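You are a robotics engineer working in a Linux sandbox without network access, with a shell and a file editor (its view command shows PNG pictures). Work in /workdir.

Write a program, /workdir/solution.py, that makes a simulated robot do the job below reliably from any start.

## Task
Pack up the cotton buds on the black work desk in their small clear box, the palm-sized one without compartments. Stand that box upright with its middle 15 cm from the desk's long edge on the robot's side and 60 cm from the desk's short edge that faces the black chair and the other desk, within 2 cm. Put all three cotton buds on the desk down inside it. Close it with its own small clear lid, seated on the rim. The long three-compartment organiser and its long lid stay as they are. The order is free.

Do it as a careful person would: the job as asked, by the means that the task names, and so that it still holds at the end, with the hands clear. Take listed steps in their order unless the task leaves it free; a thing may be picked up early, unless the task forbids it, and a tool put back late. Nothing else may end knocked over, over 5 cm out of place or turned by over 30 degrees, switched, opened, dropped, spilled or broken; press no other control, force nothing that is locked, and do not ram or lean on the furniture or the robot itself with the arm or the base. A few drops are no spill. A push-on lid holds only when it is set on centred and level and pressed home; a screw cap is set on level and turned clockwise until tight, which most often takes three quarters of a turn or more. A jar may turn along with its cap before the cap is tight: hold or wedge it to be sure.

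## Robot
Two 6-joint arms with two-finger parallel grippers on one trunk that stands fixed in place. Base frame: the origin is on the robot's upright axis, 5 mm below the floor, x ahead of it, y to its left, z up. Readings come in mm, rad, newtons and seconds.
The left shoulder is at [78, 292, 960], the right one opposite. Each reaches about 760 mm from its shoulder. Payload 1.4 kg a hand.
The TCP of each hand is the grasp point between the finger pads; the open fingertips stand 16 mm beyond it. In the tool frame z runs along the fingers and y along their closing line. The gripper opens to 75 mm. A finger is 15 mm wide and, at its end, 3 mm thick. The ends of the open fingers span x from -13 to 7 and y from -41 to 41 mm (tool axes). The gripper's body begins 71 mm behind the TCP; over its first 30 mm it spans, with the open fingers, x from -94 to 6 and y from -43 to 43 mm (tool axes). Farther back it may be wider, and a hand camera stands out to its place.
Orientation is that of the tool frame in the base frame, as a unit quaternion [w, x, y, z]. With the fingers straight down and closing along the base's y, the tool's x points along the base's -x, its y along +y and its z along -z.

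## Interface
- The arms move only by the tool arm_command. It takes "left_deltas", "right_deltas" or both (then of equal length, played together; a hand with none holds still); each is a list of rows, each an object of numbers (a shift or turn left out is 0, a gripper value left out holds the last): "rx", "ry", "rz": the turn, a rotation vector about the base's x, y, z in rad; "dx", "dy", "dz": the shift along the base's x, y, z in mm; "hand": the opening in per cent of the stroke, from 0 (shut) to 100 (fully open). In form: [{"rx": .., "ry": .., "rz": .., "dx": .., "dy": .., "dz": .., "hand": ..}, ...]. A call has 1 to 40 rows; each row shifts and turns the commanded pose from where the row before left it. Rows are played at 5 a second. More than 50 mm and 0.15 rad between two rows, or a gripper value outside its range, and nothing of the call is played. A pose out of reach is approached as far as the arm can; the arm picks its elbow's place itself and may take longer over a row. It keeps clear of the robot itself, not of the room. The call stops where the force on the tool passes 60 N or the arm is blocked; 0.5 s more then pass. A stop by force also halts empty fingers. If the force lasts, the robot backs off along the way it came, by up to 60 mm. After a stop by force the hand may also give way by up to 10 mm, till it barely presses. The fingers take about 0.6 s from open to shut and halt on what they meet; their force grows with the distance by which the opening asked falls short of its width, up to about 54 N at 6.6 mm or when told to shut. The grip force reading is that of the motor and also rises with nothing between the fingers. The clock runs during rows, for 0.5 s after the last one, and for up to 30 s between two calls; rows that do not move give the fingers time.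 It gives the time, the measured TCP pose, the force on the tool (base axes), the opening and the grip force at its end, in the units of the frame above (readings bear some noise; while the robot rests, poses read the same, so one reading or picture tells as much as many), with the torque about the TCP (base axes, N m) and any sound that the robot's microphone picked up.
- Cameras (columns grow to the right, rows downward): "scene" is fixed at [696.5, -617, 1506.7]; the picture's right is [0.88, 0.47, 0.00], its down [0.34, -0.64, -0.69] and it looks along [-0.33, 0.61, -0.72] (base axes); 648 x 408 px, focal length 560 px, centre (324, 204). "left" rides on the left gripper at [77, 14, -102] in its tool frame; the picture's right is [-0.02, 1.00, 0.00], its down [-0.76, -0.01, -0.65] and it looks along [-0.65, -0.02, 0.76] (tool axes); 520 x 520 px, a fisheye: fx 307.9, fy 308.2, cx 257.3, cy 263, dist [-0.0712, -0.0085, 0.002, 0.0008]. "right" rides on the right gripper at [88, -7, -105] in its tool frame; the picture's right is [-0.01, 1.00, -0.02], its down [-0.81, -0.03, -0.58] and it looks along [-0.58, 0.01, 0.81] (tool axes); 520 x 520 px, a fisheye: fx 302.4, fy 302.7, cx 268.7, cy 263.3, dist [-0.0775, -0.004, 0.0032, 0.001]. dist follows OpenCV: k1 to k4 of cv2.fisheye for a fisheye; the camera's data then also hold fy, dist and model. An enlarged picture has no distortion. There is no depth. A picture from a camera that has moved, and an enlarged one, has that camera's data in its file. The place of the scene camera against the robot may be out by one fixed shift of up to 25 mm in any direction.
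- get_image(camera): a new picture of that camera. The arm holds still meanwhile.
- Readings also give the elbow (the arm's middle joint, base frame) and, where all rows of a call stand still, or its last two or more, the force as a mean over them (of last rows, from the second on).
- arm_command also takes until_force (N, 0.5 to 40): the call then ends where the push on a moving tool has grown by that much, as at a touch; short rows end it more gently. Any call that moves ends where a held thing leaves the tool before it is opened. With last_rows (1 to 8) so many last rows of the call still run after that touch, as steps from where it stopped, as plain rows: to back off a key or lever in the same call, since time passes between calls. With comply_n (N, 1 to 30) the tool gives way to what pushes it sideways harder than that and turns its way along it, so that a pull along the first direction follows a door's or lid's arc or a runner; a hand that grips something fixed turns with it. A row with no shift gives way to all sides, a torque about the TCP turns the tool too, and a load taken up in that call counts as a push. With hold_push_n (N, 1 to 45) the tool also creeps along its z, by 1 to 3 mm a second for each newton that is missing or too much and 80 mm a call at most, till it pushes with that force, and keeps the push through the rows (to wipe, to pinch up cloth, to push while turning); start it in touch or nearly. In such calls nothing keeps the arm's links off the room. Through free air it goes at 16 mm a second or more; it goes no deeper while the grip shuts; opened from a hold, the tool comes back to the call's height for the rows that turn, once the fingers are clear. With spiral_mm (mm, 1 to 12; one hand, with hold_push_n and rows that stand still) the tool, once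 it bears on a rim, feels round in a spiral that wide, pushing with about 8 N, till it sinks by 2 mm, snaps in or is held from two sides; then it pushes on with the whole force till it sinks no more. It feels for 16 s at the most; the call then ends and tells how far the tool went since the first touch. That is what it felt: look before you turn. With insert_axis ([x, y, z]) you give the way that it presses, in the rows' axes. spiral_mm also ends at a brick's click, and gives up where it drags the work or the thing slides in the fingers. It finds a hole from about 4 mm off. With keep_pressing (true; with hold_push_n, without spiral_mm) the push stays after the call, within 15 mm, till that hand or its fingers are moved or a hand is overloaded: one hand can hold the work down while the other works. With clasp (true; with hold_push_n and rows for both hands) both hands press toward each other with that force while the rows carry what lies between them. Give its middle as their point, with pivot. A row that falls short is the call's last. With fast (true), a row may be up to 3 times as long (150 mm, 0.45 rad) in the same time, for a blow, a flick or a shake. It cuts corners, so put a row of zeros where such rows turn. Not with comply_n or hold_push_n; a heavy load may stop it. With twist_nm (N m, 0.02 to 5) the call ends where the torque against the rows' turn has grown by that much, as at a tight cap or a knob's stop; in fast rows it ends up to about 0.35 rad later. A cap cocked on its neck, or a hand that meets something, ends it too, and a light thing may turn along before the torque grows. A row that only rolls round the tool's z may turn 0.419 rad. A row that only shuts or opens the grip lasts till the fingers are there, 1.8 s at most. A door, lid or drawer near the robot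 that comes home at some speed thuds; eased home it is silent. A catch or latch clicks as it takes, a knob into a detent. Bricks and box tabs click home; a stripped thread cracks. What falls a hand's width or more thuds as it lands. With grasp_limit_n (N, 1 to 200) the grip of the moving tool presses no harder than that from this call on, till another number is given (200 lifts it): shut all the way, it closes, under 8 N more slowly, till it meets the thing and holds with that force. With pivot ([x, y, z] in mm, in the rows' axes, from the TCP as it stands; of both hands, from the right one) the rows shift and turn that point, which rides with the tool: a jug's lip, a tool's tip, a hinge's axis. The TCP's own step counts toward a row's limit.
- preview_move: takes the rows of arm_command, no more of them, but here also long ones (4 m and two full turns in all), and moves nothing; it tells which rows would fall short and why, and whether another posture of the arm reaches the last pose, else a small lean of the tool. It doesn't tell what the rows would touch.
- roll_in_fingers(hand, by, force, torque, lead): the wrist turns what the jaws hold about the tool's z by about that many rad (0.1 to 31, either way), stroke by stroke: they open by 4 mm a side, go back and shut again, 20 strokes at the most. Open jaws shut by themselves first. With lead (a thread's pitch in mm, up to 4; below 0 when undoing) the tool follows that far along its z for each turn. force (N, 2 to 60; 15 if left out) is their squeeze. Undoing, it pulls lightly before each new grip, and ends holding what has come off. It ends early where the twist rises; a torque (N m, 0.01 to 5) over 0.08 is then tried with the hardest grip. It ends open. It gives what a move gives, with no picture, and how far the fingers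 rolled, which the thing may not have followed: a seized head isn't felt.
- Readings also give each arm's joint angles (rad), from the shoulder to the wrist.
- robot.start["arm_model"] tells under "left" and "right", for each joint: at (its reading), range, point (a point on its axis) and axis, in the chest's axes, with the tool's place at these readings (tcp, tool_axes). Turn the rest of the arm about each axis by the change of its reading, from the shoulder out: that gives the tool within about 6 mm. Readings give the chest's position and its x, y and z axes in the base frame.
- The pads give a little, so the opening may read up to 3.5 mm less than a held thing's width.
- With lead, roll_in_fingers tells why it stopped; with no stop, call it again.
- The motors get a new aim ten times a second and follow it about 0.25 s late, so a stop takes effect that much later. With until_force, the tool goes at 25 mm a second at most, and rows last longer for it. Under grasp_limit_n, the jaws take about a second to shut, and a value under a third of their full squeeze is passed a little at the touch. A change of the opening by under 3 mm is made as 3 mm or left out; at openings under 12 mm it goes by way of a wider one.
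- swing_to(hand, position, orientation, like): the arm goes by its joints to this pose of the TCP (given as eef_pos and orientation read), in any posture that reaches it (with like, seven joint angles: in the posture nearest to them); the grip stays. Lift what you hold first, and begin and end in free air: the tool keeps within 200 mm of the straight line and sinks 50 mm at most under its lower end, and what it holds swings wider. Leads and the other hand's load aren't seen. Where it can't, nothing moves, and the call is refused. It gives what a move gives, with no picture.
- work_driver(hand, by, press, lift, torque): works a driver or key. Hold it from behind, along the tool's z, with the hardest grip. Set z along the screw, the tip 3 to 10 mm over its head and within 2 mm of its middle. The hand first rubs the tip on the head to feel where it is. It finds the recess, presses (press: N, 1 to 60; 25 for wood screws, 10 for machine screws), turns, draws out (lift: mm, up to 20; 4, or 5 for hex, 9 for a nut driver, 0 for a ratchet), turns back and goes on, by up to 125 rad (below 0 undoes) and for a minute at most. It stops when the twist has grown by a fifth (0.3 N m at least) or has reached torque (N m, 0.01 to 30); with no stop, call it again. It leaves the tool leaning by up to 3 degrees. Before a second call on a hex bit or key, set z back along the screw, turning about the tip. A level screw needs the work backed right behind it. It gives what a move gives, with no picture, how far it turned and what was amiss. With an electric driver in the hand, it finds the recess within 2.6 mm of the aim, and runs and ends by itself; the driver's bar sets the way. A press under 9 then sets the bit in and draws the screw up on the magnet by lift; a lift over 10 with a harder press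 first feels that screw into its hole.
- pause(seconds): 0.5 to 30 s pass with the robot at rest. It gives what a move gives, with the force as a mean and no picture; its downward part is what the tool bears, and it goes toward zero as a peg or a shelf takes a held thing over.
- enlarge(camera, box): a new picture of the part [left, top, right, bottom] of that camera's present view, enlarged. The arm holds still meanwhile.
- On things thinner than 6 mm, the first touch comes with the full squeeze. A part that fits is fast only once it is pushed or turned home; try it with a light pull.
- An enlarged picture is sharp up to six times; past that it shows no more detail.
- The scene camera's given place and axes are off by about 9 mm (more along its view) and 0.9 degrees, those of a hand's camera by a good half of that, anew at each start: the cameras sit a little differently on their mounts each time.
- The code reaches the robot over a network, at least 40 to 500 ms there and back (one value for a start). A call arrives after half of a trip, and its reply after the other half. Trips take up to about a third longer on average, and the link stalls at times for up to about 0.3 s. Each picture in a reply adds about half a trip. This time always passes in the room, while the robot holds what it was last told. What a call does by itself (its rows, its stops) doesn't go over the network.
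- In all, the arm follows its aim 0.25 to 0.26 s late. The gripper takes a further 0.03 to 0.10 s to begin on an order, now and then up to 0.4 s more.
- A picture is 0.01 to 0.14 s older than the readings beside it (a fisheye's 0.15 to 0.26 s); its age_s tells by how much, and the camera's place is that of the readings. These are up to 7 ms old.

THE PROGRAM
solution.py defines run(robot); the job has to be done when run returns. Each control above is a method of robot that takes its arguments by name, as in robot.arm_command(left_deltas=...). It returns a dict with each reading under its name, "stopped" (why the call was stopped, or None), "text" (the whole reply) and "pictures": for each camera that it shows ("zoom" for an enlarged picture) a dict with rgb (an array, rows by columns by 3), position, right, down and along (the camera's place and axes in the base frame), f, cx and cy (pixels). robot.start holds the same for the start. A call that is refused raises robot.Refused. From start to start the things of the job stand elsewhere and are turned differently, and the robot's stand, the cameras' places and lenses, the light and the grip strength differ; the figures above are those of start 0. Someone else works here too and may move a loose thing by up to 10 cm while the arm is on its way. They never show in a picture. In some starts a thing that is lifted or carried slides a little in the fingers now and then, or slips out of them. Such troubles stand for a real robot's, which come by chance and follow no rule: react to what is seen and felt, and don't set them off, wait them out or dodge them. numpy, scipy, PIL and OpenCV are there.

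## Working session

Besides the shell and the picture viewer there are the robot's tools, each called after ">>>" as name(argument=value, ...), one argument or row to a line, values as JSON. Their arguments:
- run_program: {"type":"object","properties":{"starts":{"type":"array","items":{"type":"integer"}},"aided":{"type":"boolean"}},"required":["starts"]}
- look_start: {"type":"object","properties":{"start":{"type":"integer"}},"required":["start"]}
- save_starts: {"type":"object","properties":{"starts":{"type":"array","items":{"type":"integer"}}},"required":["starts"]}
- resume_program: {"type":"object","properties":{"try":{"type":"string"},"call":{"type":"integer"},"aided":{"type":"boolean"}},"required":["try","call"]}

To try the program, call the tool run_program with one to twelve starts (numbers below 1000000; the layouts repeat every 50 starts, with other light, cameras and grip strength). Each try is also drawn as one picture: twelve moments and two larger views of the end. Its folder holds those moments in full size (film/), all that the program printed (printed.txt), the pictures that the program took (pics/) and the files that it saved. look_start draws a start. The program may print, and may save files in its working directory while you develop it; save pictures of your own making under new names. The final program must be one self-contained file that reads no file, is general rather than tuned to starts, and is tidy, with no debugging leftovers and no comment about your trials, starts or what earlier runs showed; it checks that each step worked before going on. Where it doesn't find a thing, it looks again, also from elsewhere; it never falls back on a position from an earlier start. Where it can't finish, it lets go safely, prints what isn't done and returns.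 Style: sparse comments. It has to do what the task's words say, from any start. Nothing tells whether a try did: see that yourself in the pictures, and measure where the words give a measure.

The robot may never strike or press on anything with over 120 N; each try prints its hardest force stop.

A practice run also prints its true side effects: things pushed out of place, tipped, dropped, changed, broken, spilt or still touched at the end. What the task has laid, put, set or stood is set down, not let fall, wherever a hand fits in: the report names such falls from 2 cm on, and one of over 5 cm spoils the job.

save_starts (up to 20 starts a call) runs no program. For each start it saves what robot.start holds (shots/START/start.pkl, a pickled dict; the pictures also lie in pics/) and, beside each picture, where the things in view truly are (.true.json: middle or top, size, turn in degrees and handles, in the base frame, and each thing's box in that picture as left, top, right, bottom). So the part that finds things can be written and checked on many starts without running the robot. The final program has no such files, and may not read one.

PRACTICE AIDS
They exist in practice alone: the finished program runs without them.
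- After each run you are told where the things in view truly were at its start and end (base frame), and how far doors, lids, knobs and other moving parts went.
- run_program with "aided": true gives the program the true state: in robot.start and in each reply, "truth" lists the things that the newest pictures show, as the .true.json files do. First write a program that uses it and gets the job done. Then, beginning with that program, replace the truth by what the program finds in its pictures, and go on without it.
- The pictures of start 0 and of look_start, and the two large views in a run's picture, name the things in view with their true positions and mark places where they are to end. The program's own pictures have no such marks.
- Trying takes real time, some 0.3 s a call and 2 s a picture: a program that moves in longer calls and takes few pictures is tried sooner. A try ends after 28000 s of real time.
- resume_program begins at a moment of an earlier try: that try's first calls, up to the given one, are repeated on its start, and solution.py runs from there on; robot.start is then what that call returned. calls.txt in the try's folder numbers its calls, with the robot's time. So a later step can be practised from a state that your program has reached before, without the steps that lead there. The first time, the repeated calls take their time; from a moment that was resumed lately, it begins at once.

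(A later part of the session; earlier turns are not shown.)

View /workdir/runs/148_start3078/film.png

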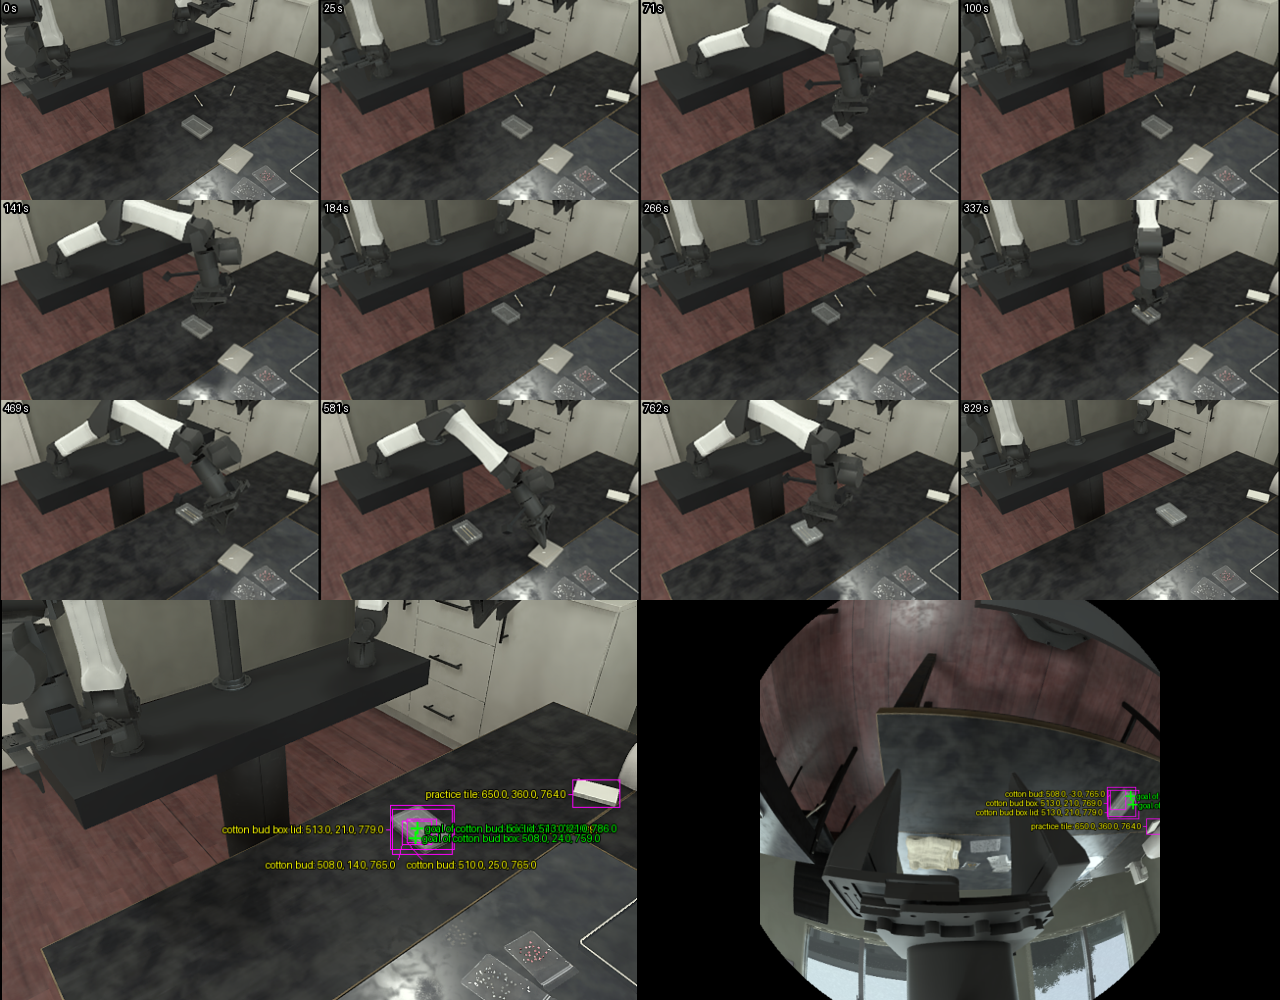

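```bash
cd /workdir && cat build.sh; ls dev; cat dev/final.py | head -60; grep -n "^def \|^class \|    def " solution.py
```

```text
#!/bin/bash
# usage: build.sh part... ; development build with the call recorder
cd /workdir/dev; cat geo.py vis.py arm.py world.py "$@" | grep -v '#dev$' | sed 's/^def run(robot)/def _run(robot)/' > ../solution.py; cat rec.py >> ../solution.py; python3 -m py_compile ../solution.py
arm.py
base.py
ds.py
e10.py
e11.py
e12.py
e13.py
e14.py
e15.py
e16.py
e17.py
e18.py
e19.py
e2.py
e20.py
e21.py
e22.py
e23.py
e24.py
e25.py
e26.py
e27.py
e28.py
e29.py
e3.py
e30.py
e31.py
e32.py
e33.py
e34.py
e34post.py
e34pre.py
e35.py
e36.py
e37.py
e38.py
e39.py
e4.py
e40.py
e5.py
e6.py
e7.py
e8.py
e9.py
final.py
geo.py
job.py
job104.py
job113.py
job122.py
job126.py
job134.py
job137.py
job38.py
job47.py
job53.py
job55.py
job58.py
job65.py
job67.py
job72.py
job76.py
old.py
rec.py
stop.py
t_drop.py
tidy113.py
tidy126.py
tidy134.py
tidy137.py
tidy140.py
tidy147.py
tidy61.py
tidy76.py
vis.py
vis137.py
vis67.py
world.py
world122.py
world134.py
world137.py
world67.py
x.py
"""Builds the tidy solution from the development parts."""
import ast, re, sys
parts = [open('/workdir/dev/%s.py' % n).read() for n in ('geo', 'vis', 'arm', 'world', 'job')]
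src = ''.join(parts)
lines = [l for l in src.split('\n') if not l.endswith('#dev') and not l.endswith('#dbg')]
src = '\n'.join(lines)
drop = set()
for node in ast.walk(ast.parse(src)):
    if isinstance(node, ast.Expr) and isinstance(node.value, ast.Call) and getattr(node.value.func, 'id', '') in ('dbg', 'show', 'rel', 'state'):
        drop |= set(range(node.lineno, node.end_lineno + 1))
    if isinstance(node, ast.Assign) and getattr(node.targets[0], 'attr', '') == 'dbg':
        drop |= set(range(node.lineno, node.end_lineno + 1))
for k in sorted(drop):
    assert re.match(r'\s*(dbg|show|rel|state)\(|\s*\w+\.dbg =', lines[k - 1]), lines[k - 1]
src = '\n'.join(l for k, l in enumerate(lines, 1) if k not in drop)
src = src.replace("        self.misfit = np.sqrt(surprise @ weight @ surprise)\n        if self.misfit > gate:", "        if surprise @ weight @ surprise > gate ** 2:")
head = '"""Packs the three cotton buds into their clear box, closes it and stands it at its place on the desk."""\n'
open(sys.argv[1] if len(sys.argv) > 1 else '/workdir/solution.py', 'w').write(head + src)
15:def unit(v):
19:def rot(v):
23:def rotvec(R):
27:def frame(R=np.eye(3), p=(0, 0, 0)):
33:def flat(x, y, z, yaw):
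37:def twist(v):
41:def untwist(T):
45:def apply(T, P):
49:def yaw_of(T):
53:def camera_frame(pic):
58:class View:
61:    def __init__(self, pic, T):
70:    def eye(self):
73:    def _bend(self, angle):
76:    def project(self, P):
86:    def rays(self, uv):
93:    def inside(self, uv, margin=2):
100:    def pixel_mm(self, P):
103:    def sample(self, P, image, blur_mm=0.):
114:def ring(length, width, radius, z):
123:class Shell:
126:    def __init__(self, name, size, rings):
131:    def gap(self, T, points):
142:def mate(shell):
146:def outline(shell, T, eye, spacing=1.5):
163:class Map:
166:    def __init__(self, view, z, lo, hi, step):
173:    def at(self, image, xy):
178:def stroke(length, angle):
187:def peaks(score, radius, count, least):
193:def match_shell(m, shell, count=3, yaws=np.radians(np.arange(0, 180, 3))):
220:def edge_evidence(view, X, tangent, normal, reach):
241:def fit_shell(view, shell, T, spread):
263:def recognise(view, shell, T, reach, slant=0.05):
276:def shows_rim(view, T):
289:def tells_apart(view, shell, T, score):
295:def is_speckled(view, T):
307:def match_buds(m, count=6):
327:def patch(view, T, s, t):
334:def over_ground(strip):
338:def run_through(mask, k):
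343:def fit_bud(view, T):
368:def head_steps(view, T, s):
375:def bud_offset(view, T):
382:def white_bud_offset(view, T):
390:def wooden_lines(view, T):
411:def buds_around(view, T):
426:def spanning(ends):
432:def find_tip(view, near):
453:def find_edge(m, axis, allowed):
486:class Setback(Exception):
490:class GiveUp(Exception):
494:class Belief:
497:    def __init__(self):
500:    def __getitem__(self, name):
503:    def __contains__(self, name):
506:    def set(self, name, mean, sigma):
514:    def fade(self, name, keep, sigma):
521:    def update(self, names, residual, gate=np.inf):
544:class Chain:
547:    def __init__(self, model, chest):
560:    def joints(self, q):
570:    def forward(self, q):
573:    def solve(self, T):
589:    def reaches(self, T, spare=8., margin=0.08):
593:    def error_modes(self, q):
605:class Camera:
608:    def __init__(self, robot, belief, name):
612:    def look(self, points=None, margin=0., eye=None):
626:class Scene(Camera):
627:    def __init__(self, robot, belief):
632:    def eye(self):
636:def shifted(T, shift, turn=(0, 0, 0)):
640:def difference(A, B):
644:def straight(start, end, step=25.):
650:class Arm(Camera):
659:    def __init__(self, robot, belief, name):
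673:    def note(self, reply):
681:    def corrected(self, reading, modes):
685:    def as_read(self, T):
693:    def pose(self):
697:    def eye_mount(self):
700:    def eye(self):
703:    def look(self, *args, **kwargs):
710:    def reaches(self, T, spare=12.):
713:    def distance(self, P):
716:    def bearing(self, P):
719:    def facing(self, T):
723:    def near_side(self, T):
727:    def leaning(self, P, tilt, roll):
730:    def vantage(self, P, distance, roll):
739:    def rows(self, aims):
746:    def play(self, aims, opening=None, **options):
758:    def grip(self, opening, force=200):
761:    def shift(self, by, step=10.):
765:    def lift(self, height):
772:    def strained(self, force, steps=8):
780:    def eased(self, aim):
786:    def curved(self, start, end, step=35.):
801:    def go(self, T, level=0., opening=None, within=None, step=35.):
820:    def park(self):
825:    def calibrate(self):
835:                def residual():
850:def can_rest(T):
859:class World:
862:    def __init__(self, robot):
871:    def desk(self):
875:    def lid_raised(self):
878:    def place(self, name):
882:    def assume(self, shell, T, doubt=30.):
886:    def nearest(self, P):
889:    def move(self, arm, T, opening=None, within=None):
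895:    def peer(self, P, distance, roll=0., arm=None):
904:    def overview(self):
912:    def lookouts(self, near=None):
922:    def chart(self, camera, z, step):
927:    def take_in(self, camera, shell, view, T, info, score):
935:    def recognise_loose_lid(self, view, T, reach):
937:        def rank(fit):
950:    def recognise_on_desk(self, camera, view, shell, T, reach):
956:    def sight(self, camera, shell, reach=15., unknown=False):
989:    def inspect(self, shell, distance, reach, arm=None, unknown=False):
998:    def find(self, shell):
1011:    def locate(self, shell, arm=None):
1020:    def study(self, arm, shell):
1026:    def sight_edge(self, arm, view, axis, P, reach):
1038:        def residual():
1045:    def measure_desk(self):
1047:        def confirm(arm, axis, spot):
1064:    def goal(self):
1067:    def sight_bud(self, camera, T, reach):
1081:    def find_buds(self, count, near=None):
1083:        def is_new(T):
1095:    def look_inside(self, arm):
1108:    def count_packed(self, arm=None):
1120:    def lie_of_lid(self, arm):
1144:def over(T, height, pitch):
1150:def best_place(places, cost):
1157:class Job(World):
1158:    def __init__(self, robot):
1164:    def persist(self, step, tries):
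1176:    def survey(self):
1189:    def acquaint(self, arm):
1196:    def spots(self):
1201:    def is_cramped(self, T):
1205:    def pitch_for(self, arm, *places, pitches=(0.1, 0.2, 0.3)):
1209:    def crowding(self, shell, start, end):
1217:    def drag(self, P, to):
1240:    def slide_lid(self, way, on_box):
1259:    def fetch(self, shell, arm):
1261:        def stretch(S):
1264:        def is_handy(S):
1279:    def part_lid(self, arm):
1292:    def close_on(self, arm, width, force):
1302:    def let_go(self, arm, opening):
1307:    def put_back(self):
1316:    def confirm(self, arm, shell):
1323:    def take(self, shell, arm, pitch, behind=0):
1345:    def bring_box(self, *users):
1347:        def cost(start, end):
1374:    def bud_grasp(self, arm, bud):
1383:    def pick_bud(self, arm, bud):
1410:    def pick_leaning(self, arm, bud):
1430:    def centre_bud(self, arm, grasp):
1438:    def approach_box(self, arm, grasp, ahead, aside, height):
1445:    def lay_bud(self, arm, grasp, ahead):
1455:    def fill_box(self):
1485:    def inspect_bud(self, arm, bud):
1493:    def centre_lid(self, arm, grasp):
1502:    def lay_lid(self, arm):
1520:    def nudge_lid(self, side):
1540:    def free_lid(self, arm):
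1543:        def tipped(T, angle):
1569:    def press_lid(self, arm):
1580:    def clear_rim(self, arm):
1599:    def cover_box(self):
1620:    def close_box(self):
1655:    def place_box(self):
1666:    def retire(self):
1673:def run(robot):
```

```bash
cd /workdir && grep -n -i "stopped" solution.py; for f in runs/14[0-7]_*/printed.txt runs/13[6-9]_*/printed.txt; do grep -H -n -i -E "stop" $f | grep -v -i "until\|touch" | head -3; done | cut -c1-260 | head -40
```

```text
754:            if reply['stopped'] or shortfall > 5:
756:                raise Setback(reply['stopped'] or 'a pose was out of reach')
1682:        print(f'Stopped, as {reason}. Not done:', '; '.join(name for *_, name in steps))
runs/141_start1225/printed.txt:1:Stopped, as the lid was lost from sight. Not done: closing the box; standing the box at its place
runs/143_start2008/printed.txt:1:Stopped, as the lid was lost from sight. Not done: closing the box; standing the box at its place
runs/143_start2039/printed.txt:1:Stopped, as the lid was lost from sight. Not done: closing the box; standing the box at its place
runs/144_start2004/printed.txt:1:Stopped, as the lid lay too near the box. Not done: closing the box; standing the box at its place
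runs/144_start2034/printed.txt:1:Stopped, as the lid was lost from sight. Not done: closing the box; standing the box at its place
runs/145_start2034/printed.txt:1:Stopped, as there is no free place within reach. Not done: closing the box; standing the box at its place
runs/145_start2046/printed.txt:1:Stopped, as the box was not found. Not done: closing the box; standing the box at its place
runs/136_start1028/printed.txt:1:Stopped, as the box was moved. Not done: finding the box, its lid and its place; putting the buds in; closing the box; standing the box at its place
runs/137_start1027/printed.txt:1:Stopped, as the fingers missed the lid. Not done: closing the box; standing the box at its place
runs/137_start1028/printed.txt:1:Stopped, as the bud is not in the fingers. Not done: putting the buds in; closing the box; standing the box at its place
```

```bash
cd /workdir && sed -n 650,848p solution.py
```

```text
class Arm(Camera):
    """One arm with its camera. Poses are true ones unless they are called readings or aims."""

    MODE_SIGMA = [.015, .04, .03, .04, .03, .04, .003, .005, .02, 8, 8, 8, .01, .01]
    LOCAL_SIGMA = [1.5, 1.5, 1., .004, .004, .004]
    MOUNT_SIGMA = [4, 4, 10, .008, .008, .008]
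    STIFFNESS = np.array([80, 80, 80, 20, 15, 15]) * 1e3
    LEAD = np.array([.03, 0, 0, 0, .04, .04])

    def __init__(self, robot, belief, name):
        super().__init__(robot, belief, name)
        self.chain = Chain(robot.start['arm_model'][name], robot.start['chest position'])
        self.side = self.chain.side
        self.states = [name + ' ' + s for s in ('modes', 'local', 'mount')]
        for state, sigma in zip(self.states, (self.MODE_SIGMA, self.LOCAL_SIGMA, self.MOUNT_SIGMA)):
            belief.set(state, 0., sigma)
        self.note(robot.start)
        self.aim, self.seen_at, self.parked = self.reading, self.q, False
        self.mount = inv(self.reading) @ camera_frame(self.lens)
        for x, y in ((380, 300), (380, 0), (480, 200)):
            modes = self.chain.error_modes(self.chain.solve(frame(DOWN, (x, self.side * y, 800)))[0])
            belief.update(self.states[:1], lambda: modes[:3] @ belief[self.states[0]] / (8, 8, 4))

    def note(self, reply):
        w, x, y, z = reply[self.name + '_orientation']
        self.reading = frame(Rotation.from_quat([x, y, z, w]).as_matrix(), reply[self.name + '_eef_pos'])
        self.q = self.chain.solve(self.reading)[0]
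        self.modes = self.chain.error_modes(self.q)
        self.width = reply[self.name + '_grip_width']
        self.force = np.array(reply[self.name + '_contact_force'])

    def corrected(self, reading, modes):
        e = modes @ self.belief[self.states[0]] + self.belief[self.states[1]]
        return shifted(reading, e[:3], e[3:])

    def as_read(self, T):
        reading = T
        for _ in range(3):
            modes = self.chain.error_modes(self.chain.solve(reading)[0])
            reading = T @ inv(self.corrected(reading, modes)) @ reading
        return reading

    @property
    def pose(self):
        return self.corrected(self.reading, self.modes)

    @property
    def eye_mount(self):
        return self.mount @ twist(self.belief[self.states[2]])

    def eye(self):
        return self.pose @ self.eye_mount

    def look(self, *args, **kwargs):
        # What the error model leaves over holds only near the posture in which it was seen.
        moved = np.linalg.norm((self.q - self.seen_at) / (1, 1, 1, 1, 1, 2))
        self.belief.fade(self.states[1], np.exp(-moved / 1.5), self.LOCAL_SIGMA)
        self.seen_at = self.q
        return super().look(*args, **kwargs)

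    def reaches(self, T, spare=12.):
        return self.chain.reaches(self.as_read(T), spare)

    def distance(self, P):
        return np.linalg.norm(P[:2] - self.chain.base)

    def bearing(self, P):
        return np.arctan2(*(P[:2] - self.chain.base)[::-1])

    def facing(self, T):
        """The same thing's pose with its x leading away from this arm."""
        return T @ flat(0, 0, 0, np.pi * (T[:2, 0] @ (T[:2, 3] - self.chain.base) < 0))

    def near_side(self, T):
        """1 if the y of the thing at T leads toward this arm, else -1."""
        return np.sign(T[:2, 1] @ (self.chain.base - T[:2, 3]))

    def leaning(self, P, tilt, roll):
        return rot(UP * self.bearing(P)) @ rot((0, -tilt, 0)) @ rot(UP * roll) @ DOWN

    def vantage(self, P, distance, roll):
        """Pose from which the camera sees P from about that far, as steeply as the reach allows."""
        for tilt, scale in product(np.arange(0, 0.95, 0.1), (1, 0.85, 1.2)):
            R = self.leaning(P, tilt, roll)
            T = frame(R, P - R @ (scale * distance * CLEAR_RAY + self.mount[:3, 3]))
            if apply(T, [(6, -41, 16), (6, 41, 16)])[:, 2].min() > P[2] + 35 and self.reaches(T):
                return T
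        return None

    def rows(self, aims):
        self.parked = False
        for T in aims:
            step = difference(T, self.aim)
            self.aim = shifted(self.aim, step[:3], step[3:])
            yield dict(zip(('dx', 'dy', 'dz', 'rx', 'ry', 'rz'), step.tolist()))

    def play(self, aims, opening=None, **options):
        for i in range(0, len(aims), 40):
            rows = list(self.rows(aims[i:i + 40]))
            if opening is not None:
                rows[0]['hand'] = float(100 * opening / STROKE)
            reply = self.robot.arm_command(**{self.name + '_deltas': rows}, **options)
            self.note(reply)
            shortfall = max(map(float, re.findall(r'short by ([\d.]+) mm', reply['text'])), default=0)
            if reply['stopped'] or shortfall > 5:
                self.aim = self.reading
                raise Setback(reply['stopped'] or 'a pose was out of reach')

    def grip(self, opening, force=200):
        self.play([self.aim] * 4, opening, grasp_limit_n=force)

    def shift(self, by, step=10.):
        way = straight(self.aim, self.eased(shifted(self.aim, by)), step)
        self.play(way + way[-1:])

    def lift(self, height):
        """Rises after a way down. The first step only takes up the joints' friction, which would draw the hand in."""
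        slack = 6 * np.r_[unit(self.aim[:2, 3] - self.chain.base), 0] + 15 * UP
        start = self.eased(shifted(self.aim, slack + UP * max(0, self.reading[2, 3] - self.aim[2, 3])))
        way = straight(self.aim, start, 12) + straight(start, self.eased(shifted(start, height * UP)), 10)
        self.play(way + way[-1:])

    def strained(self, force, steps=8):
        """Aims that bend the soft joints till the fingertips, where they stand, push with that much more force."""
        axes, points, _ = self.chain.joints(self.q)
        bend = np.sum(axes * np.cross(apply(self.reading, TIP) - points, force), axis=1) / self.STIFFNESS
        q = self.chain.solve(self.aim)[0]
        rest = inv(self.chain.forward(q)) @ self.aim
        return [self.chain.forward(q + bend * (k + 1) / steps) @ rest for k in range(steps)]

    def eased(self, aim):
        """The aim, drawn in as far as the arm needs."""
        inward = np.r_[unit(self.chain.base - aim[:2, 3]), 0]
        options = (shifted(aim, inward * d) for d in range(0, 120, 3))
        return next((T for T in options if self.chain.reaches(shifted(T, 10 * UP), 2, 0.02)), aim)

    def curved(self, start, end, step=35.):
        """Way by the joints, at heights that run evenly from start to end."""
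        a, b = self.chain.solve(start)[0], self.chain.solve(end)[0]
        n = int(max(np.linalg.norm(end[:3, 3] - start[:3, 3]) / step, np.abs(b - a).max() / 0.13)) + 1
        while True:
            way = [self.chain.forward(a + (b - a) * k / n) for k in range(1, n)] + [end.copy()]
            for k, T in enumerate(way, 1):
                T[2, 3] = start[2, 3] + (end[2, 3] - start[2, 3]) * k / n
            steps = np.array([difference(B, A) for A, B in zip([start] + way, way)])
            if np.all(np.linalg.norm(steps.reshape(-1, 2, 3), axis=2) < (1.2 * step, 0.14)):
                return way
            if n > 200:
                raise Setback('no way was found')
            n += 1 + n // 5

    def go(self, T, level=0., opening=None, within=None, step=35.):
        """Goes to T, travelling no lower than level. Every joint arrives from the same side each time,
        so that friction and play repeat; with within (mm), the arrival is repeated till it is that close."""
        goal = self.as_read(T)
        level += goal[2, 3] - T[2, 3]
        above = self.eased(shifted(goal, UP * max(20, level - goal[2, 3])))
        lead = self.chain.forward(self.chain.solve(above)[0] + self.LEAD)
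        for _ in range(6 if within else 1):
            risen = self.eased(shifted(self.aim, UP * max(0, level - self.aim[2, 3])))
            way = straight(self.aim, risen, step) + self.curved(risen, lead, step) + [lead]
            way += straight(lead, above, 8) + [above] + straight(above, shifted(goal, UP * 8), step)
            self.play(way + straight(way[-1], goal, 3) + [goal], opening)
            self.aim = self.reading
            error = np.linalg.norm(difference(goal, self.reading) * (1, 1, .3, 20, 20, 40))
            if not within or error < within:
                return
        if error > within + 3:
            raise Setback('the hand did not get to its place')

    def park(self):
        if not self.parked:
            self.go(frame(rot((0, -0.15, 0)) @ DOWN, (280, self.side * 450, 990)), 890, STROKE)
            self.parked = True

    def calibrate(self):
        """Finds where the camera sits on its bracket, from the fingertips that it sees."""
        seen = 0
        for opening, sides in ((STROKE, (-1, 1)), (0, (0,))):
            self.grip(opening)
            for side in sides:
                tip = TIP + (0, side * (self.width / 2 + 1), 0)
                view = self.look([tip - 8 * UP], 22, self.eye_mount)
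                pixel = find_tip(view, tip)

                def residual():
                    view.T = self.eye_mount
                    return (view.project(tip) - pixel) * view.pixel_mm(tip) / 0.25
                seen += pixel is not None and self.belief.update(self.states[2:], residual, 4.5)
        return seen == 3


WORK_ZONE = np.array([(240., -480.), (800., 520.)])
LOOKOUTS = [(450, -250), (450, 0), (450, 250), (620, -150), (620, 100), (600, 330)]
ROLLS = (0., 1.4, -1.4)
TRIM = 3.  # The long edge's wood-coloured trim looks like the floor.
GOAL = (150. - TRIM, 600., 0.)
FLOOR, SEATED = 4., 15.
```

```bash
cd /workdir && sed -n 1140,1684p solution.py
```

```text
FINGER_ROOM = list(product((-8, 8, 24), (-48, -38, 38, 48), [0]))
FAR_EDGE, TIPPED = np.array([43., 0., -19.]), 1.3


def over(T, height, pitch):
    """Tool pose with the fingertips that high over the thing at T, closing across it, leaning toward its x."""
    R = T[:3, :3] @ rot((0, -pitch, 0)) @ DOWN
    return frame(R, apply(T, (-4, 0, height)) - R @ TIP)


def best_place(places, cost):
    place = min(places, key=cost, default=None)
    if place is None:
        raise GiveUp('there is no free place within reach')
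    return place


class Job(World):
    def __init__(self, robot):
        super().__init__(robot)
        self.held = self.lost_at = self.worker = self.brought_to = None
        self.blind_spots, self.pressed, self.clings, self.remedies = [], False, False, 0
        self.pulls, self.skids, self.leanings = {}, set(), 0

    def persist(self, step, tries):
        """Repeats the step till it reports its aim as reached."""
        trouble = 'it took too many tries'
        for _ in range(tries):
            try:
                self.put_back()
                if step():
                    return
            except Setback as setback:
                trouble = setback
        raise GiveUp(trouble)

    def survey(self):
        for arm in self.arms:
            for turn in (0, 0.3, -0.3):
                arm.go(frame(rot(UP * turn) @ rot((0, -1.1, 0)) @ DOWN, (480, arm.side * 330, 1100)), 950)
                if arm.calibrate():
                    break
            arm.park()
        self.find(BOX)
        self.acquaint(self.nearest(self.place('box')[:3, 3]))
        self.measure_desk()
        self.find(LID)
        return True

    def acquaint(self, arm):
        if arm not in self.studied:
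            if not self.study(arm, BOX):
                self.find(BOX)
                raise Setback('the box was moved')
            self.studied.append(arm)

    def spots(self):
        corner = self.place('corner')
        grid = [corner @ flat(x, y, 0, 0) for x in range(90, 215, 20) for y in range(200, 900, 20)]
        return [T for T in grid if T[0, 3] > CLEAR_OF_BODY + 20]

    def is_cramped(self, T):
        """Whether a box at T is too near the robot's body or the desk's edge for its lid to be nudged."""
        return T[0, 3] < CLEAR_OF_BODY or (inv(self.place('corner')) @ T)[0, 3] < 45

    def pitch_for(self, arm, *places, pitches=(0.1, 0.2, 0.3)):
        """The least lean with which the arm can hold a box or lid at all the places, or None."""
        return next((p for p in pitches if all(arm.reaches(over(arm.facing(T), 30, p)) for T in places)), None)

    def crowding(self, shell, start, end):
        """Cost of the other things' nearness to the shell's straight way and to its end."""
        other = mate(shell)
        points = np.vstack([apply(self.place(other.name), other.footprint)]
                           + [apply(T, np.linspace(*BUD_ENDS, 5)) for T in self.buds])
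        gaps = np.array([shell.gap(T, points) for T in straight(start, end, 15)])
        return 15 * max(0, 45 - gaps[-1]) + 8 * np.maximum(0, 12 - gaps).sum()

    def drag(self, P, to):
        """Slides the thing whose top is at P till that point is over to, pressing with the shut fingertips.
        If P is just out of reach, they start as near to it as they can."""
        to = np.r_[to[:2], P[2]]
        for short, tilt, roll, arm in product(range(0, 45, 4), np.r_[0.1:0.95:0.1, 0.96], ROLLS, self.arms):
            R = arm.leaning(P, tilt, roll)
            start, end = (frame(R, Q - R @ TIP) for Q in (P + short * unit(to - P), to))
            if arm.reaches(start) and arm.reaches(end):
                break
        else:
            raise GiveUp('a thing lies out of reach')
        self.move(arm, shifted(start, 10 * UP), 0, within=2)
        arm.shift(-24 * UP, 3)
        end = arm.as_read(end)
        arm.play(straight(arm.aim, shifted(end, -14 * UP), 8))
        for _ in range(8):
            miss = (end - arm.reading)[:3, 3] * (1, 1, 0)
            if np.linalg.norm(miss) < 3:
                break
            arm.shift(miss, 4)
        arm.shift((arm.reading - arm.aim)[:3, 3] * (1, 1, 0), 6)
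        arm.lift(25)

    def slide_lid(self, way, on_box):
        """Slides the lid, with the box if it is on that, along the way or a part of it. The fingertips creep over
        the light lid as they pull it, and would flip it at its edge. Once they skid, they push it from behind."""
        T, length, ahead = self.place('lid'), np.linalg.norm(way[:2]), unit(way * (1, 1, 0))
        P, arm, pull = T[:3, 3], self.nearest(T[:3, 3]), self.pulls.get(on_box)
        if pull and np.linalg.norm(P - pull[0]) < 0.35 * pull[1] - 4:
            self.skids.add(on_box)
        edge = 0.5 / np.max(abs(ahead @ T[:3, :2]) / LID.size[:2])
        room = min(12, 712 - arm.distance(P - edge * ahead))
        if on_box in self.skids and room > 1:
            length, start = min(length, 65), P - (edge + room) * ahead
        else:
            behind = 0 if on_box else np.clip(660 - arm.distance(P), -14, 14)
            if not on_box:
                length = min(length, (24 + behind) * (1 if room > 1 and not pull else 2.6))
            self.pulls[on_box], start = (P, length), P + LID.size[2] * UP - behind * ahead
        self.drag(start, start + length * ahead)
        self.assume(LID, shifted(T, (1 if on_box else 0.85) * length * ahead))

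    def fetch(self, shell, arm):
        """Drags the shell toward a free place where the arm can grasp it. A lid on the desk may end farther out."""
        def stretch(S):
            return max(0, arm.distance(S[:3, 3]) - 480)

        def is_handy(S):
            if not stretch(S):
                return arm.distance(S[:3, 3]) > 330
            farther = shifted(S, 25 * unit(np.r_[S[:2, 3] - arm.chain.base, 0]))
            return shell is LID and not self.lid_raised and stretch(S) < 50 and self.pitch_for(arm, farther)
        T = self.place(shell.name)
        ends = (flat(*S[:3, 3], yaw_of(T)) for S in self.spots() if np.linalg.norm((S - T)[:2, 3]) > 15)
        end = best_place(filter(is_handy, ends),
                         lambda S: np.linalg.norm(S - T) + 2 * stretch(S) + self.crowding(shell, T, S))
        if shell is LID:
            self.slide_lid((end - T)[:3, 3], False)
        else:
            self.drag(T[:3, 3] + FLOOR * UP, end[:3, 3])
            self.assume(BOX, end)

    def part_lid(self, arm):
        """Drags the lid away from the box, as straight as the free strip of the desk allows."""
        box, P = self.place('box'), self.place('lid')[:3, 3]
        offset = apply(inv(box), P)[:2]
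        away = 50 * box[:3, :2] @ unit(offset / BOX.size[:2] ** 2)
        for turn in (0, .5, -.5, 1, -1, 1.4, -1.4):
            way = rot(turn * UP) @ away
            x, y, _ = apply(inv(self.place('corner')), P + way)
            if 65 < x < 240 and 130 < y < 930:
                self.slide_lid(way, False)
                return
        self.fetch(LID, arm)

    def close_on(self, arm, width, force):
        """Shuts the fingers on a thing that wide; where they drag on the desk, the hand eases off."""
        self.held = arm, arm.pose, min(arm.width, STROKE)
        for _ in range(3):
            with suppress(Setback):
                arm.grip(0, force)
            if arm.width < width + 2:
                break
            arm.shift(5 * UP)

    def let_go(self, arm, opening):
        arm.grip(opening)
        self.held = None
        arm.lift(35)

    def put_back(self):
        """Sets what a hand may still hold down where it was taken up."""
        if self.held:
            arm, origin, opening = self.held
            arm.lift(max(0, origin[2, 3] + 32 - arm.pose[2, 3]))
            arm.go(shifted(origin, 6 * UP), origin[2, 3] + 40)
            arm.shift(-6 * UP, 2)
            self.let_go(arm, opening)

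    def confirm(self, arm, shell):
        """Takes a last look from close by. Where that failed before though the shell was there, it needn't succeed."""
        P = self.place(shell.name)[:3, 3]
        if not self.sight(arm, shell) and all(np.linalg.norm(P - Q) > 8 for Q in self.blind_spots):
            self.blind_spots.append(P)
            raise Setback(f'the {shell.name} was moved')

    def take(self, shell, arm, pitch, behind=0):
        """Grasps the shell across its width, that far behind its middle, and returns its pose in the tool's frame."""
        on_box = shell is LID and self.lid_raised
        self.move(arm, over(arm.facing(self.place(shell.name)), 45, pitch), STROKE)
        if not on_box:
            self.confirm(arm, shell)
        T, other = arm.facing(self.place(shell.name)), mate(shell)
        if not on_box and other.gap(self.place(other.name), apply(T, FINGER_ROOM)) < 2:
            arm = self.locate(LID)
            if not self.lid_raised:
                self.part_lid(arm)
            raise Setback('the lid lay too near the box')
        arm.go(shifted(over(T @ flat(-behind, 0, 0, 0), 0, pitch), (shell.size[2] + 6) * UP), within=1.2)
        arm.shift(-(shell.size[2] + (6 if on_box else 8)) * UP, 2)
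        if (left := apply(inv(T) @ arm.pose, TIP)[2]) > 4 and arm.force[2] < 7:
            arm.shift(-min(left, 9) * UP, 2)
        self.close_on(arm, shell.size[1], 12)
        if abs(arm.width - shell.size[1] + 1) > 3:
            self.let_go(arm, STROKE)
            raise Setback(f'the fingers missed the {shell.name}')
        return inv(arm.pose) @ T

    def bring_box(self, *users):
        """Carries the box to a free place that is handy for these arms, and within the first one's reach."""
        def cost(start, end):
            stretch = max(380, *(user.distance(end[:3, 3]) for user in users))
            return stretch + 0.3 * np.linalg.norm(end[:3, 3] - self.goal) + self.crowding(BOX, start, end)
        self.locate(BOX)
        T = self.place('box')
        arm = users[0] if self.pitch_for(users[0], T) else self.nearest(T[:3, 3])
        if not self.pitch_for(arm, T):
            self.fetch(BOX, arm)
        elif arm not in self.studied:
            self.acquaint(arm)
            self.bring_box(*users)
            return
        else:
            spots = sorted((S for S in self.spots() if np.linalg.norm(S - T) > 15), key=lambda S: cost(S, S))
            spots = islice((S for S in spots if self.pitch_for(arm, T, S) and self.pitch_for(users[0], S)), 25)
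            end = best_place(spots, lambda S: cost(T, S))
            grasp = self.take(BOX, arm, self.pitch_for(arm, T, end))
            tool = shifted(arm.facing(end), 6 * UP) @ inv(grasp)
            try:
                arm.lift(12)
                arm.go(tool, step=20)
                arm.shift(-14 * UP, 2)
            finally:
                self.assume(BOX, arm.pose @ grasp)
            self.let_go(arm, STROKE)
        self.locate(BOX)

    def bud_grasp(self, arm, bud):
        """The bud's pose as the fingers will take it and their pitch, as upright as the reach allows, or None."""
        options = product(np.arange(0.15, 0.6, 0.1), (0, .15, -.15, .3, -.3), (0, .2, -.2), (0, np.pi))
        for pitch, side, slack, end in sorted(options, key=lambda o: o[0] + 2 * abs(o[1]) + 2 * abs(o[2])):
            T = arm.facing(bud) @ flat(0, 0, 0, end + slack) @ frame(rot((side, 0, 0)))
            if arm.reaches(over(T, 15, pitch)) and arm.reaches(over(arm.facing(self.place('box')), 30, pitch)):
                return T, pitch
        return None

    def pick_bud(self, arm, bud):
        """Grasps and lifts the bud; returns its pose in the tool's frame."""
        bud = self.inspect_bud(arm, bud)
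        plan = self.bud_grasp(arm, bud)
        if (plan is None or self.misses) and arm.distance(bud[:3, 3]) > 560:
            P, inward = bud[:3, 3] - 2 * UP, arm.near_side(bud) * bud[:3, 1]
            self.misses = 0
            self.drag(P - np.interp(arm.distance(P), (580, 680), (14, 25)) * inward, P + 60 * inward)
            raise Setback('a bud lay out of reach')
        if plan is None:
            raise Setback('the box lay out of reach')
        T, pitch = plan
        depth = 12 + 12 * pitch + 20 * abs(T[2, 1]) + 3 * (self.misses % 3)
        self.misses += 1
        opening = 13 if BOX.gap(self.place('box'), [bud[:3, 3]]) < 22 else 22
        self.move(arm, shifted(over(T, -2, pitch), 35 * UP), opening)
        seen = self.sight_bud(arm, bud, 20)
        if seen is not None:
            if abs(seen[:2, 0] @ bud[:2, 0]) < 0.99:
                raise Setback('a bud was moved')
            T = frame(T[:3, :3], seen[:3, 3])
        self.move(arm, shifted(over(T, -2, pitch), 8 * UP), within=1.5)
        arm.shift(-depth * UP, 2)
        self.close_on(arm, 4, 16)
        arm.lift(22)
        return self.centre_bud(arm, inv(over(np.eye(4), -2, pitch)))

    def pick_leaning(self, arm, bud):
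        """Like pick_bud, for a bud that leans on the rim: it is grasped where the fingers clear the walls."""
        box, bud = self.place('box'), arm.facing(bud)
        stick = apply(inv(box) @ bud, np.outer((0, 5, -5, 10, -10, 15, -15), (1, 0, 0)))
        room = np.array([27, 16 + self.misses % 4, 99])
        clear = np.clip(stick, -room, room)
        P = clear[np.argmin(np.linalg.norm(clear - stick, axis=1))]
        T = flat(*apply(box, P), yaw_of(bud))
        self.misses += 1
        self.move(arm, over(T, 34 - P[2], 0.3), 13, within=1.5)
        arm.shift((P[2] - 38) * UP, 3)
        if apply(inv(T) @ arm.pose, TIP)[2] > 1:
            arm.lift(25)
            raise Setback('a bud leans on the rim, too near a wall')
        self.close_on(arm, 4, 16)
        grasp = inv(arm.pose) @ bud
        grasp[1, 3] = 0
        arm.lift(25)
        return self.centre_bud(arm, grasp)

    def centre_bud(self, arm, grasp):
        """Corrects the grasp by where the held bud's near end is seen."""
        T = arm.pose @ grasp
        offset = bud_offset(arm.look(apply(T, [(-50, 0, 0), (-10, 0, 0)]), 10), T)
        if offset is None or offset < -4 and arm.width < 0.3:
            raise Setback('the bud is not in the fingers')
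        return grasp @ flat(offset, 0, 0, 0)

    def approach_box(self, arm, grasp, ahead, aside, height):
        """Brings the held thing beside the box and returns the box's pose as seen from there."""
        box = arm.facing(self.place('box'))
        arm.go(box @ flat(ahead, aside * arm.near_side(box), height, 0) @ inv(grasp))
        self.confirm(arm, BOX)
        return arm.facing(self.place('box'))

    def lay_bud(self, arm, grasp, ahead):
        taken = apply(inv(arm.facing(self.place('box'))), np.reshape([T[:3, 3] for T in self.packed], (-1, 3)))[:, 1]
        slot = max(SLOTS, key=lambda y: abs(taken - y).min(initial=99))
        T = self.approach_box(arm, grasp, 0, 55, 22) @ flat(ahead, slot, 26, 0)
        grasp = self.centre_bud(arm, grasp)
        arm.go(T @ inv(grasp), arm.pose[2, 3] + 26, within=1.2)
        arm.shift(-24 * UP, 3)
        self.packed.append(T)
        self.let_go(arm, 13)

    def fill_box(self):
        """Puts one more bud in; true once all three are seen to lie in the box."""
        leaning = self.count_packed(self.worker)
        if len(self.packed) == 3:
            return True
        if not leaning and len(self.buds) < 3 - len(self.packed):
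            self.find_buds(3 - len(self.packed), self.lost_at)
        buds = leaning or self.buds
        if not buds:
            raise GiveUp('a bud was not found')
        box = self.place('box')
        pairs = [(arm, k) for k, bud in enumerate(buds) for arm in self.arms
                 if arm.distance(bud[:3, 3]) < 500 or arm is self.nearest(bud[:3, 3])]
        arm, k = min(pairs, key=lambda p: p[0].distance(buds[p[1]][:3, 3]) + 999 * (not self.pitch_for(p[0], box)))
        if not self.pitch_for(arm, box) or not leaning and BOX.gap(box, [buds[k][:3, 3]]) < 11:
            self.worker = None
            self.bring_box(arm, *self.arms)
            return False
        self.acquaint(arm)
        if not self.pitch_for(arm, self.place('box')):
            return False
        self.worker, self.lost_at = arm, buds[k][:3, 3]
        grasp = self.pick_leaning(arm, buds[k]) if leaning else self.pick_bud(arm, buds.pop(k))
        try:
            self.lay_bud(arm, grasp, 1 if leaning else -1.5)
        finally:
            self.lost_at = arm.pose[:3, 3]
        self.misses = 0
        return False

    def inspect_bud(self, arm, bud):
        for roll in ROLLS:
            if self.peer(bud[:3, 3], 220, roll, arm) and (seen := self.sight_bud(arm, bud, 35)) is not None:
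                return seen
        if (seen := self.sight_bud(self.overview(), bud, 35)) is None:
            raise Setback('a bud was moved')
        return seen

    def centre_lid(self, arm, grasp):
        """Corrects the grasp by how the lid is seen to sit between the fingers."""
        view, spread = arm.look(apply(grasp, LID.points), 12, arm.eye_mount), (6, 1, 5, .01, .06, .01)
        starts = [fit_shell(view, LID, grasp @ flat(x, 0, -2, 0), spread)[0] for x in (-7, 0, 7)]
        seen, _, score = max((fit_shell(view, LID, T, spread) for T in starts), key=lambda fit: fit[2])
        if arm.width < LID.size[1] - 5:
            raise Setback('the lid is not in the fingers')
        return seen if score > 0.3 else grasp

    def lay_lid(self, arm):
        """Lays the lid on the rim, a little toward the arm, so that two sides of its skirt drop past the walls."""
        grasp = self.take(LID, arm, self.pitch_for(arm, self.place('lid'), self.place('box')) or 0.35)
        self.lid_lifted, self.worker, self.leanings = True, arm, 0
        arm.lift(max(12, self.desk + 26 - (arm.pose @ grasp)[2, 3]))
        try:
            box = self.approach_box(arm, grasp, 15, 84, 30)
        except Setback:
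            self.clings = self.lid_raised
            raise
        grasp = self.centre_lid(arm, grasp)
        arm.go(box @ flat(-3.5, 3.5 * arm.near_side(box), 24, 0) @ inv(grasp), arm.pose[2, 3] + 16, within=1.2)
        arm.shift(-5 * UP, 2)
        self.assume(LID, arm.pose @ grasp)
        self.let_go(arm, STROKE)
        self.remedies, self.box_seen = 0, False
        self.nudge_lid(arm.near_side(box) * box[:3, 1])

    def nudge_lid(self, side):
        """Pushes the lid from that side till its skirt bears on the wall, which centres it.
        The push is brisk, so that the light box stays behind for that long. From beyond the desk, it starts higher."""
        lid = self.place('lid')
        P = np.r_[lid[:2, 3], self.desk + 11] + side * (LID.size[:2] @ abs(side @ lid[:3, :2]) / 2 + 70)
        rise = 15 * UP * (apply(inv(self.place('corner')), P)[0] < 12)
        self.pressed = False
        for arm, pitch in product(sorted(self.arms, key=lambda arm: arm is not self.worker), np.arange(0.1, 0.65, 0.1)):
            across = arm.facing(flat(*P, np.arctan2(side[0], -side[1])))
            R = rot(0.25 * np.cross(UP, side)) @ over(across, 0, pitch)[:3, :3]
            start = frame(R, P - R @ TIP)
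            if arm.reaches(start) and arm.reaches(shifted(start, -110 * side)):
                self.move(arm, shifted(start, rise), 0, within=2.5)
                self.assume(LID, shifted(lid, -42 * side))
                self.assume(BOX, shifted(self.place('box'), -30 * side))
                arm.play([shifted(arm.aim, -way * side - rise) for way in (55, 110, 110)], fast=True)
                arm.shift(22 * side + 8 * UP, 5)
                arm.shift(40 * UP)
                return

    def free_lid(self, arm):
        """Frees a lid that is wedged toward the arm: stands the box by it on its far edge and pushes it down.
        The hand stays right over that edge, and gives up if it strays, so that the box cannot topple."""
        def tipped(T, angle):
            return T @ frame(rot((0, angle, 0)), FAR_EDGE) @ frame(p=-FAR_EDGE) @ inv(grasp)
        grasp = self.take(LID, arm, 0.93, 16)
        arm.grip(0, 35)
        lid = arm.pose @ grasp
        ends = [shifted(frame(lid[:3, :3], S[:3, 3]), 20 * UP, turn * UP)
                for S in self.spots() for turn in np.r_[-1.4, -1.2:1.3:0.4, 1.4]]
        ends.sort(key=lambda T: np.linalg.norm(difference(T, lid) * (1, 1, 1, 0, 0, 70)))
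        end = next((T for T in ends if arm.reaches(tipped(T, 0)) and arm.reaches(tipped(T, TIPPED))), None)
        if end is not None:
            arm.play(straight(arm.aim, arm.as_read(end @ inv(grasp)), 8))
            self.assume(LID, arm.pose @ grasp)
            arm.aim = arm.reading
            way = [tipped(arm.aim @ grasp, angle) for angle in np.linspace(0, TIPPED, 18)]
            arm.play(way + way[-1:])
            places = [arm.pose[:3, 3]]
            for k in range(10):
                way += arm.strained((places[0] - places[-1]) * (.3, .3, 0) - 5 * UP, 2)
                arm.play(way[-2:] + way[-1:])
                places.append(arm.pose[:3, 3])
                has_slid = k > 1 and places[-2][2] - places[-1][2] > 4.4
                if has_slid or arm.force[2] > 32 or np.linalg.norm((places[-1] - places[0])[:2]) > 4:
                    break
            arm.play(way[::-1])
        self.let_go(arm, STROKE)

    def press_lid(self, arm):
        lid = arm.facing(self.place('lid'))
        T = flat(*lid[:2, 3], self.desk, yaw_of(lid))
        self.move(arm, over(T, 38, self.pitch_for(arm, T) or 0.45), 30, within=2)
        arm.shift(-18 * UP, 4)
        way = [arm.aim] + arm.strained(-PRESS * UP)
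        self.pressed = True
        with suppress(Setback):
            arm.play(way + way[-1:] * 2 + way[::-1])
        arm.lift(25)

    def clear_rim(self, arm):
        """Lifts off a lid that leans on the box. A drag is the last resort, as it may take the box along."""
        self.box_seen = bool(self.inspect(BOX, 230, 40, arm, True))
        lid, box = self.place('lid'), self.place('box')
        self.leanings += 1
        if not self.pitch_for(arm, lid, box):
            middle, ends = (lid + box)[:3, 3] / 2, [S[:3, 3] for S in self.spots()]
            end = best_place((P for P in ends if np.linalg.norm(P - middle) > 15),
                             lambda P: abs(arm.distance(P) - 370) + 0.3 * np.linalg.norm(P - middle))
            self.slide_lid(end - middle, False)
        elif self.leanings % 3 == 0:
            self.part_lid(arm)
        else:
            self.lay_lid(arm)
            return
        if not self.inspect(BOX, 190, 15, arm, True):
            self.assume(BOX, shifted(box, (self.place('lid') - lid)[:3, 3]))
            self.inspect(BOX, 280, 55, arm, True)

    def cover_box(self):
        """Takes the next step toward getting the lid off the desk and onto the box."""
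        arm, self.worker = self.nearest(self.place('lid')[:3, 3]), None
        if self.lid_raised:
            self.clear_rim(arm)
            return
        if not self.fill_box():
            return
        box = self.place('box')
        if not self.pitch_for(arm, box):
            self.bring_box(arm)
        elif self.is_cramped(box) or arm.distance(box[:3, 3]) > 440 and self.brought_to is not arm:
            self.bring_box(arm)
            self.brought_to = arm
        elif arm not in self.studied:
            self.acquaint(arm)
        elif not self.pitch_for(arm, self.place('lid'), box):
            self.fetch(LID, arm)
        else:
            self.lay_lid(arm)

    def close_box(self):
        """Takes the next step toward a closed box; true once the lid is pressed home and seen to be seated."""
        arm = self.locate(LID, self.worker if self.lid_lifted else None)
        beside = self.box_seen and BOX.gap(self.place('box'), [self.place('lid')[:3, 3]]) > 5
        if beside or self.lid_rest[2, 3] < SEATED - 3:
            self.cover_box()
            return False
        self.box_seen = False
        askew = self.lid_rest[2, 2] < 0.99
        if not askew:
            self.assume(BOX, self.place('lid'), 5)
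        if not self.pitch_for(arm, self.place('box')):
            self.fetch(LID, arm)
            return False
        seated, low_ends, low_sides = self.lie_of_lid(arm)
        if seated and self.pressed:
            return True
        self.remedies += 1
        wedged = not low_sides and any(end @ arm.facing(self.place('lid'))[:3, 0] < 0 for end in low_ends)
        clings, self.clings = self.clings, False
        if not seated and self.is_cramped(shifted(self.place('box'), (20, 0, 0))):
            self.fetch(LID, arm)
        elif wedged and (clings or self.remedies > 3 and self.remedies % 3 == 1):
            self.free_lid(arm)
            self.press_lid(self.locate(LID, arm))
        elif not seated and (askew or self.remedies % 3 == 0 or not low_ends + low_sides):
            self.lay_lid(arm)
        elif low_ends and low_sides:
            self.nudge_lid(*(low_sides if self.remedies % 3 == 1 else low_ends))
        else:
            if not seated:
                self.nudge_lid(*low_ends, *low_sides)
            self.press_lid(self.locate(LID, arm))
        return False

    def place_box(self):
        """Slides the closed box toward its goal; true once it is seen to stand there."""
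        self.locate(LID)
        if self.lid_rest[2, 3] < SEATED - 3:
            self.persist(self.close_box, 30)
        P = self.place('lid')[:3, 3]
        if np.linalg.norm((P - self.goal)[:2]) < (9 if self.skids else 6):
            return True
        self.slide_lid(self.goal - P, True)
        return False

    def retire(self):
        for step in (self.put_back, self.left.park, self.right.park):
            for _ in range(3):
                with suppress(Setback):
                    step()


def run(robot):
    job = Job(robot)
    steps = [(job.survey, 4, 'finding the box, its lid and its place'), (job.fill_box, 20, 'putting the buds in'),
             (job.close_box, 30, 'closing the box'), (job.place_box, 16, 'standing the box at its place')]
    try:
        while steps:
            job.persist(*steps[0][:2])
            steps.pop(0)
    except Exception as reason:
        print(f'Stopped, as {reason}. Not done:', '; '.join(name for *_, name in steps))
    finally:
        job.retire()
```

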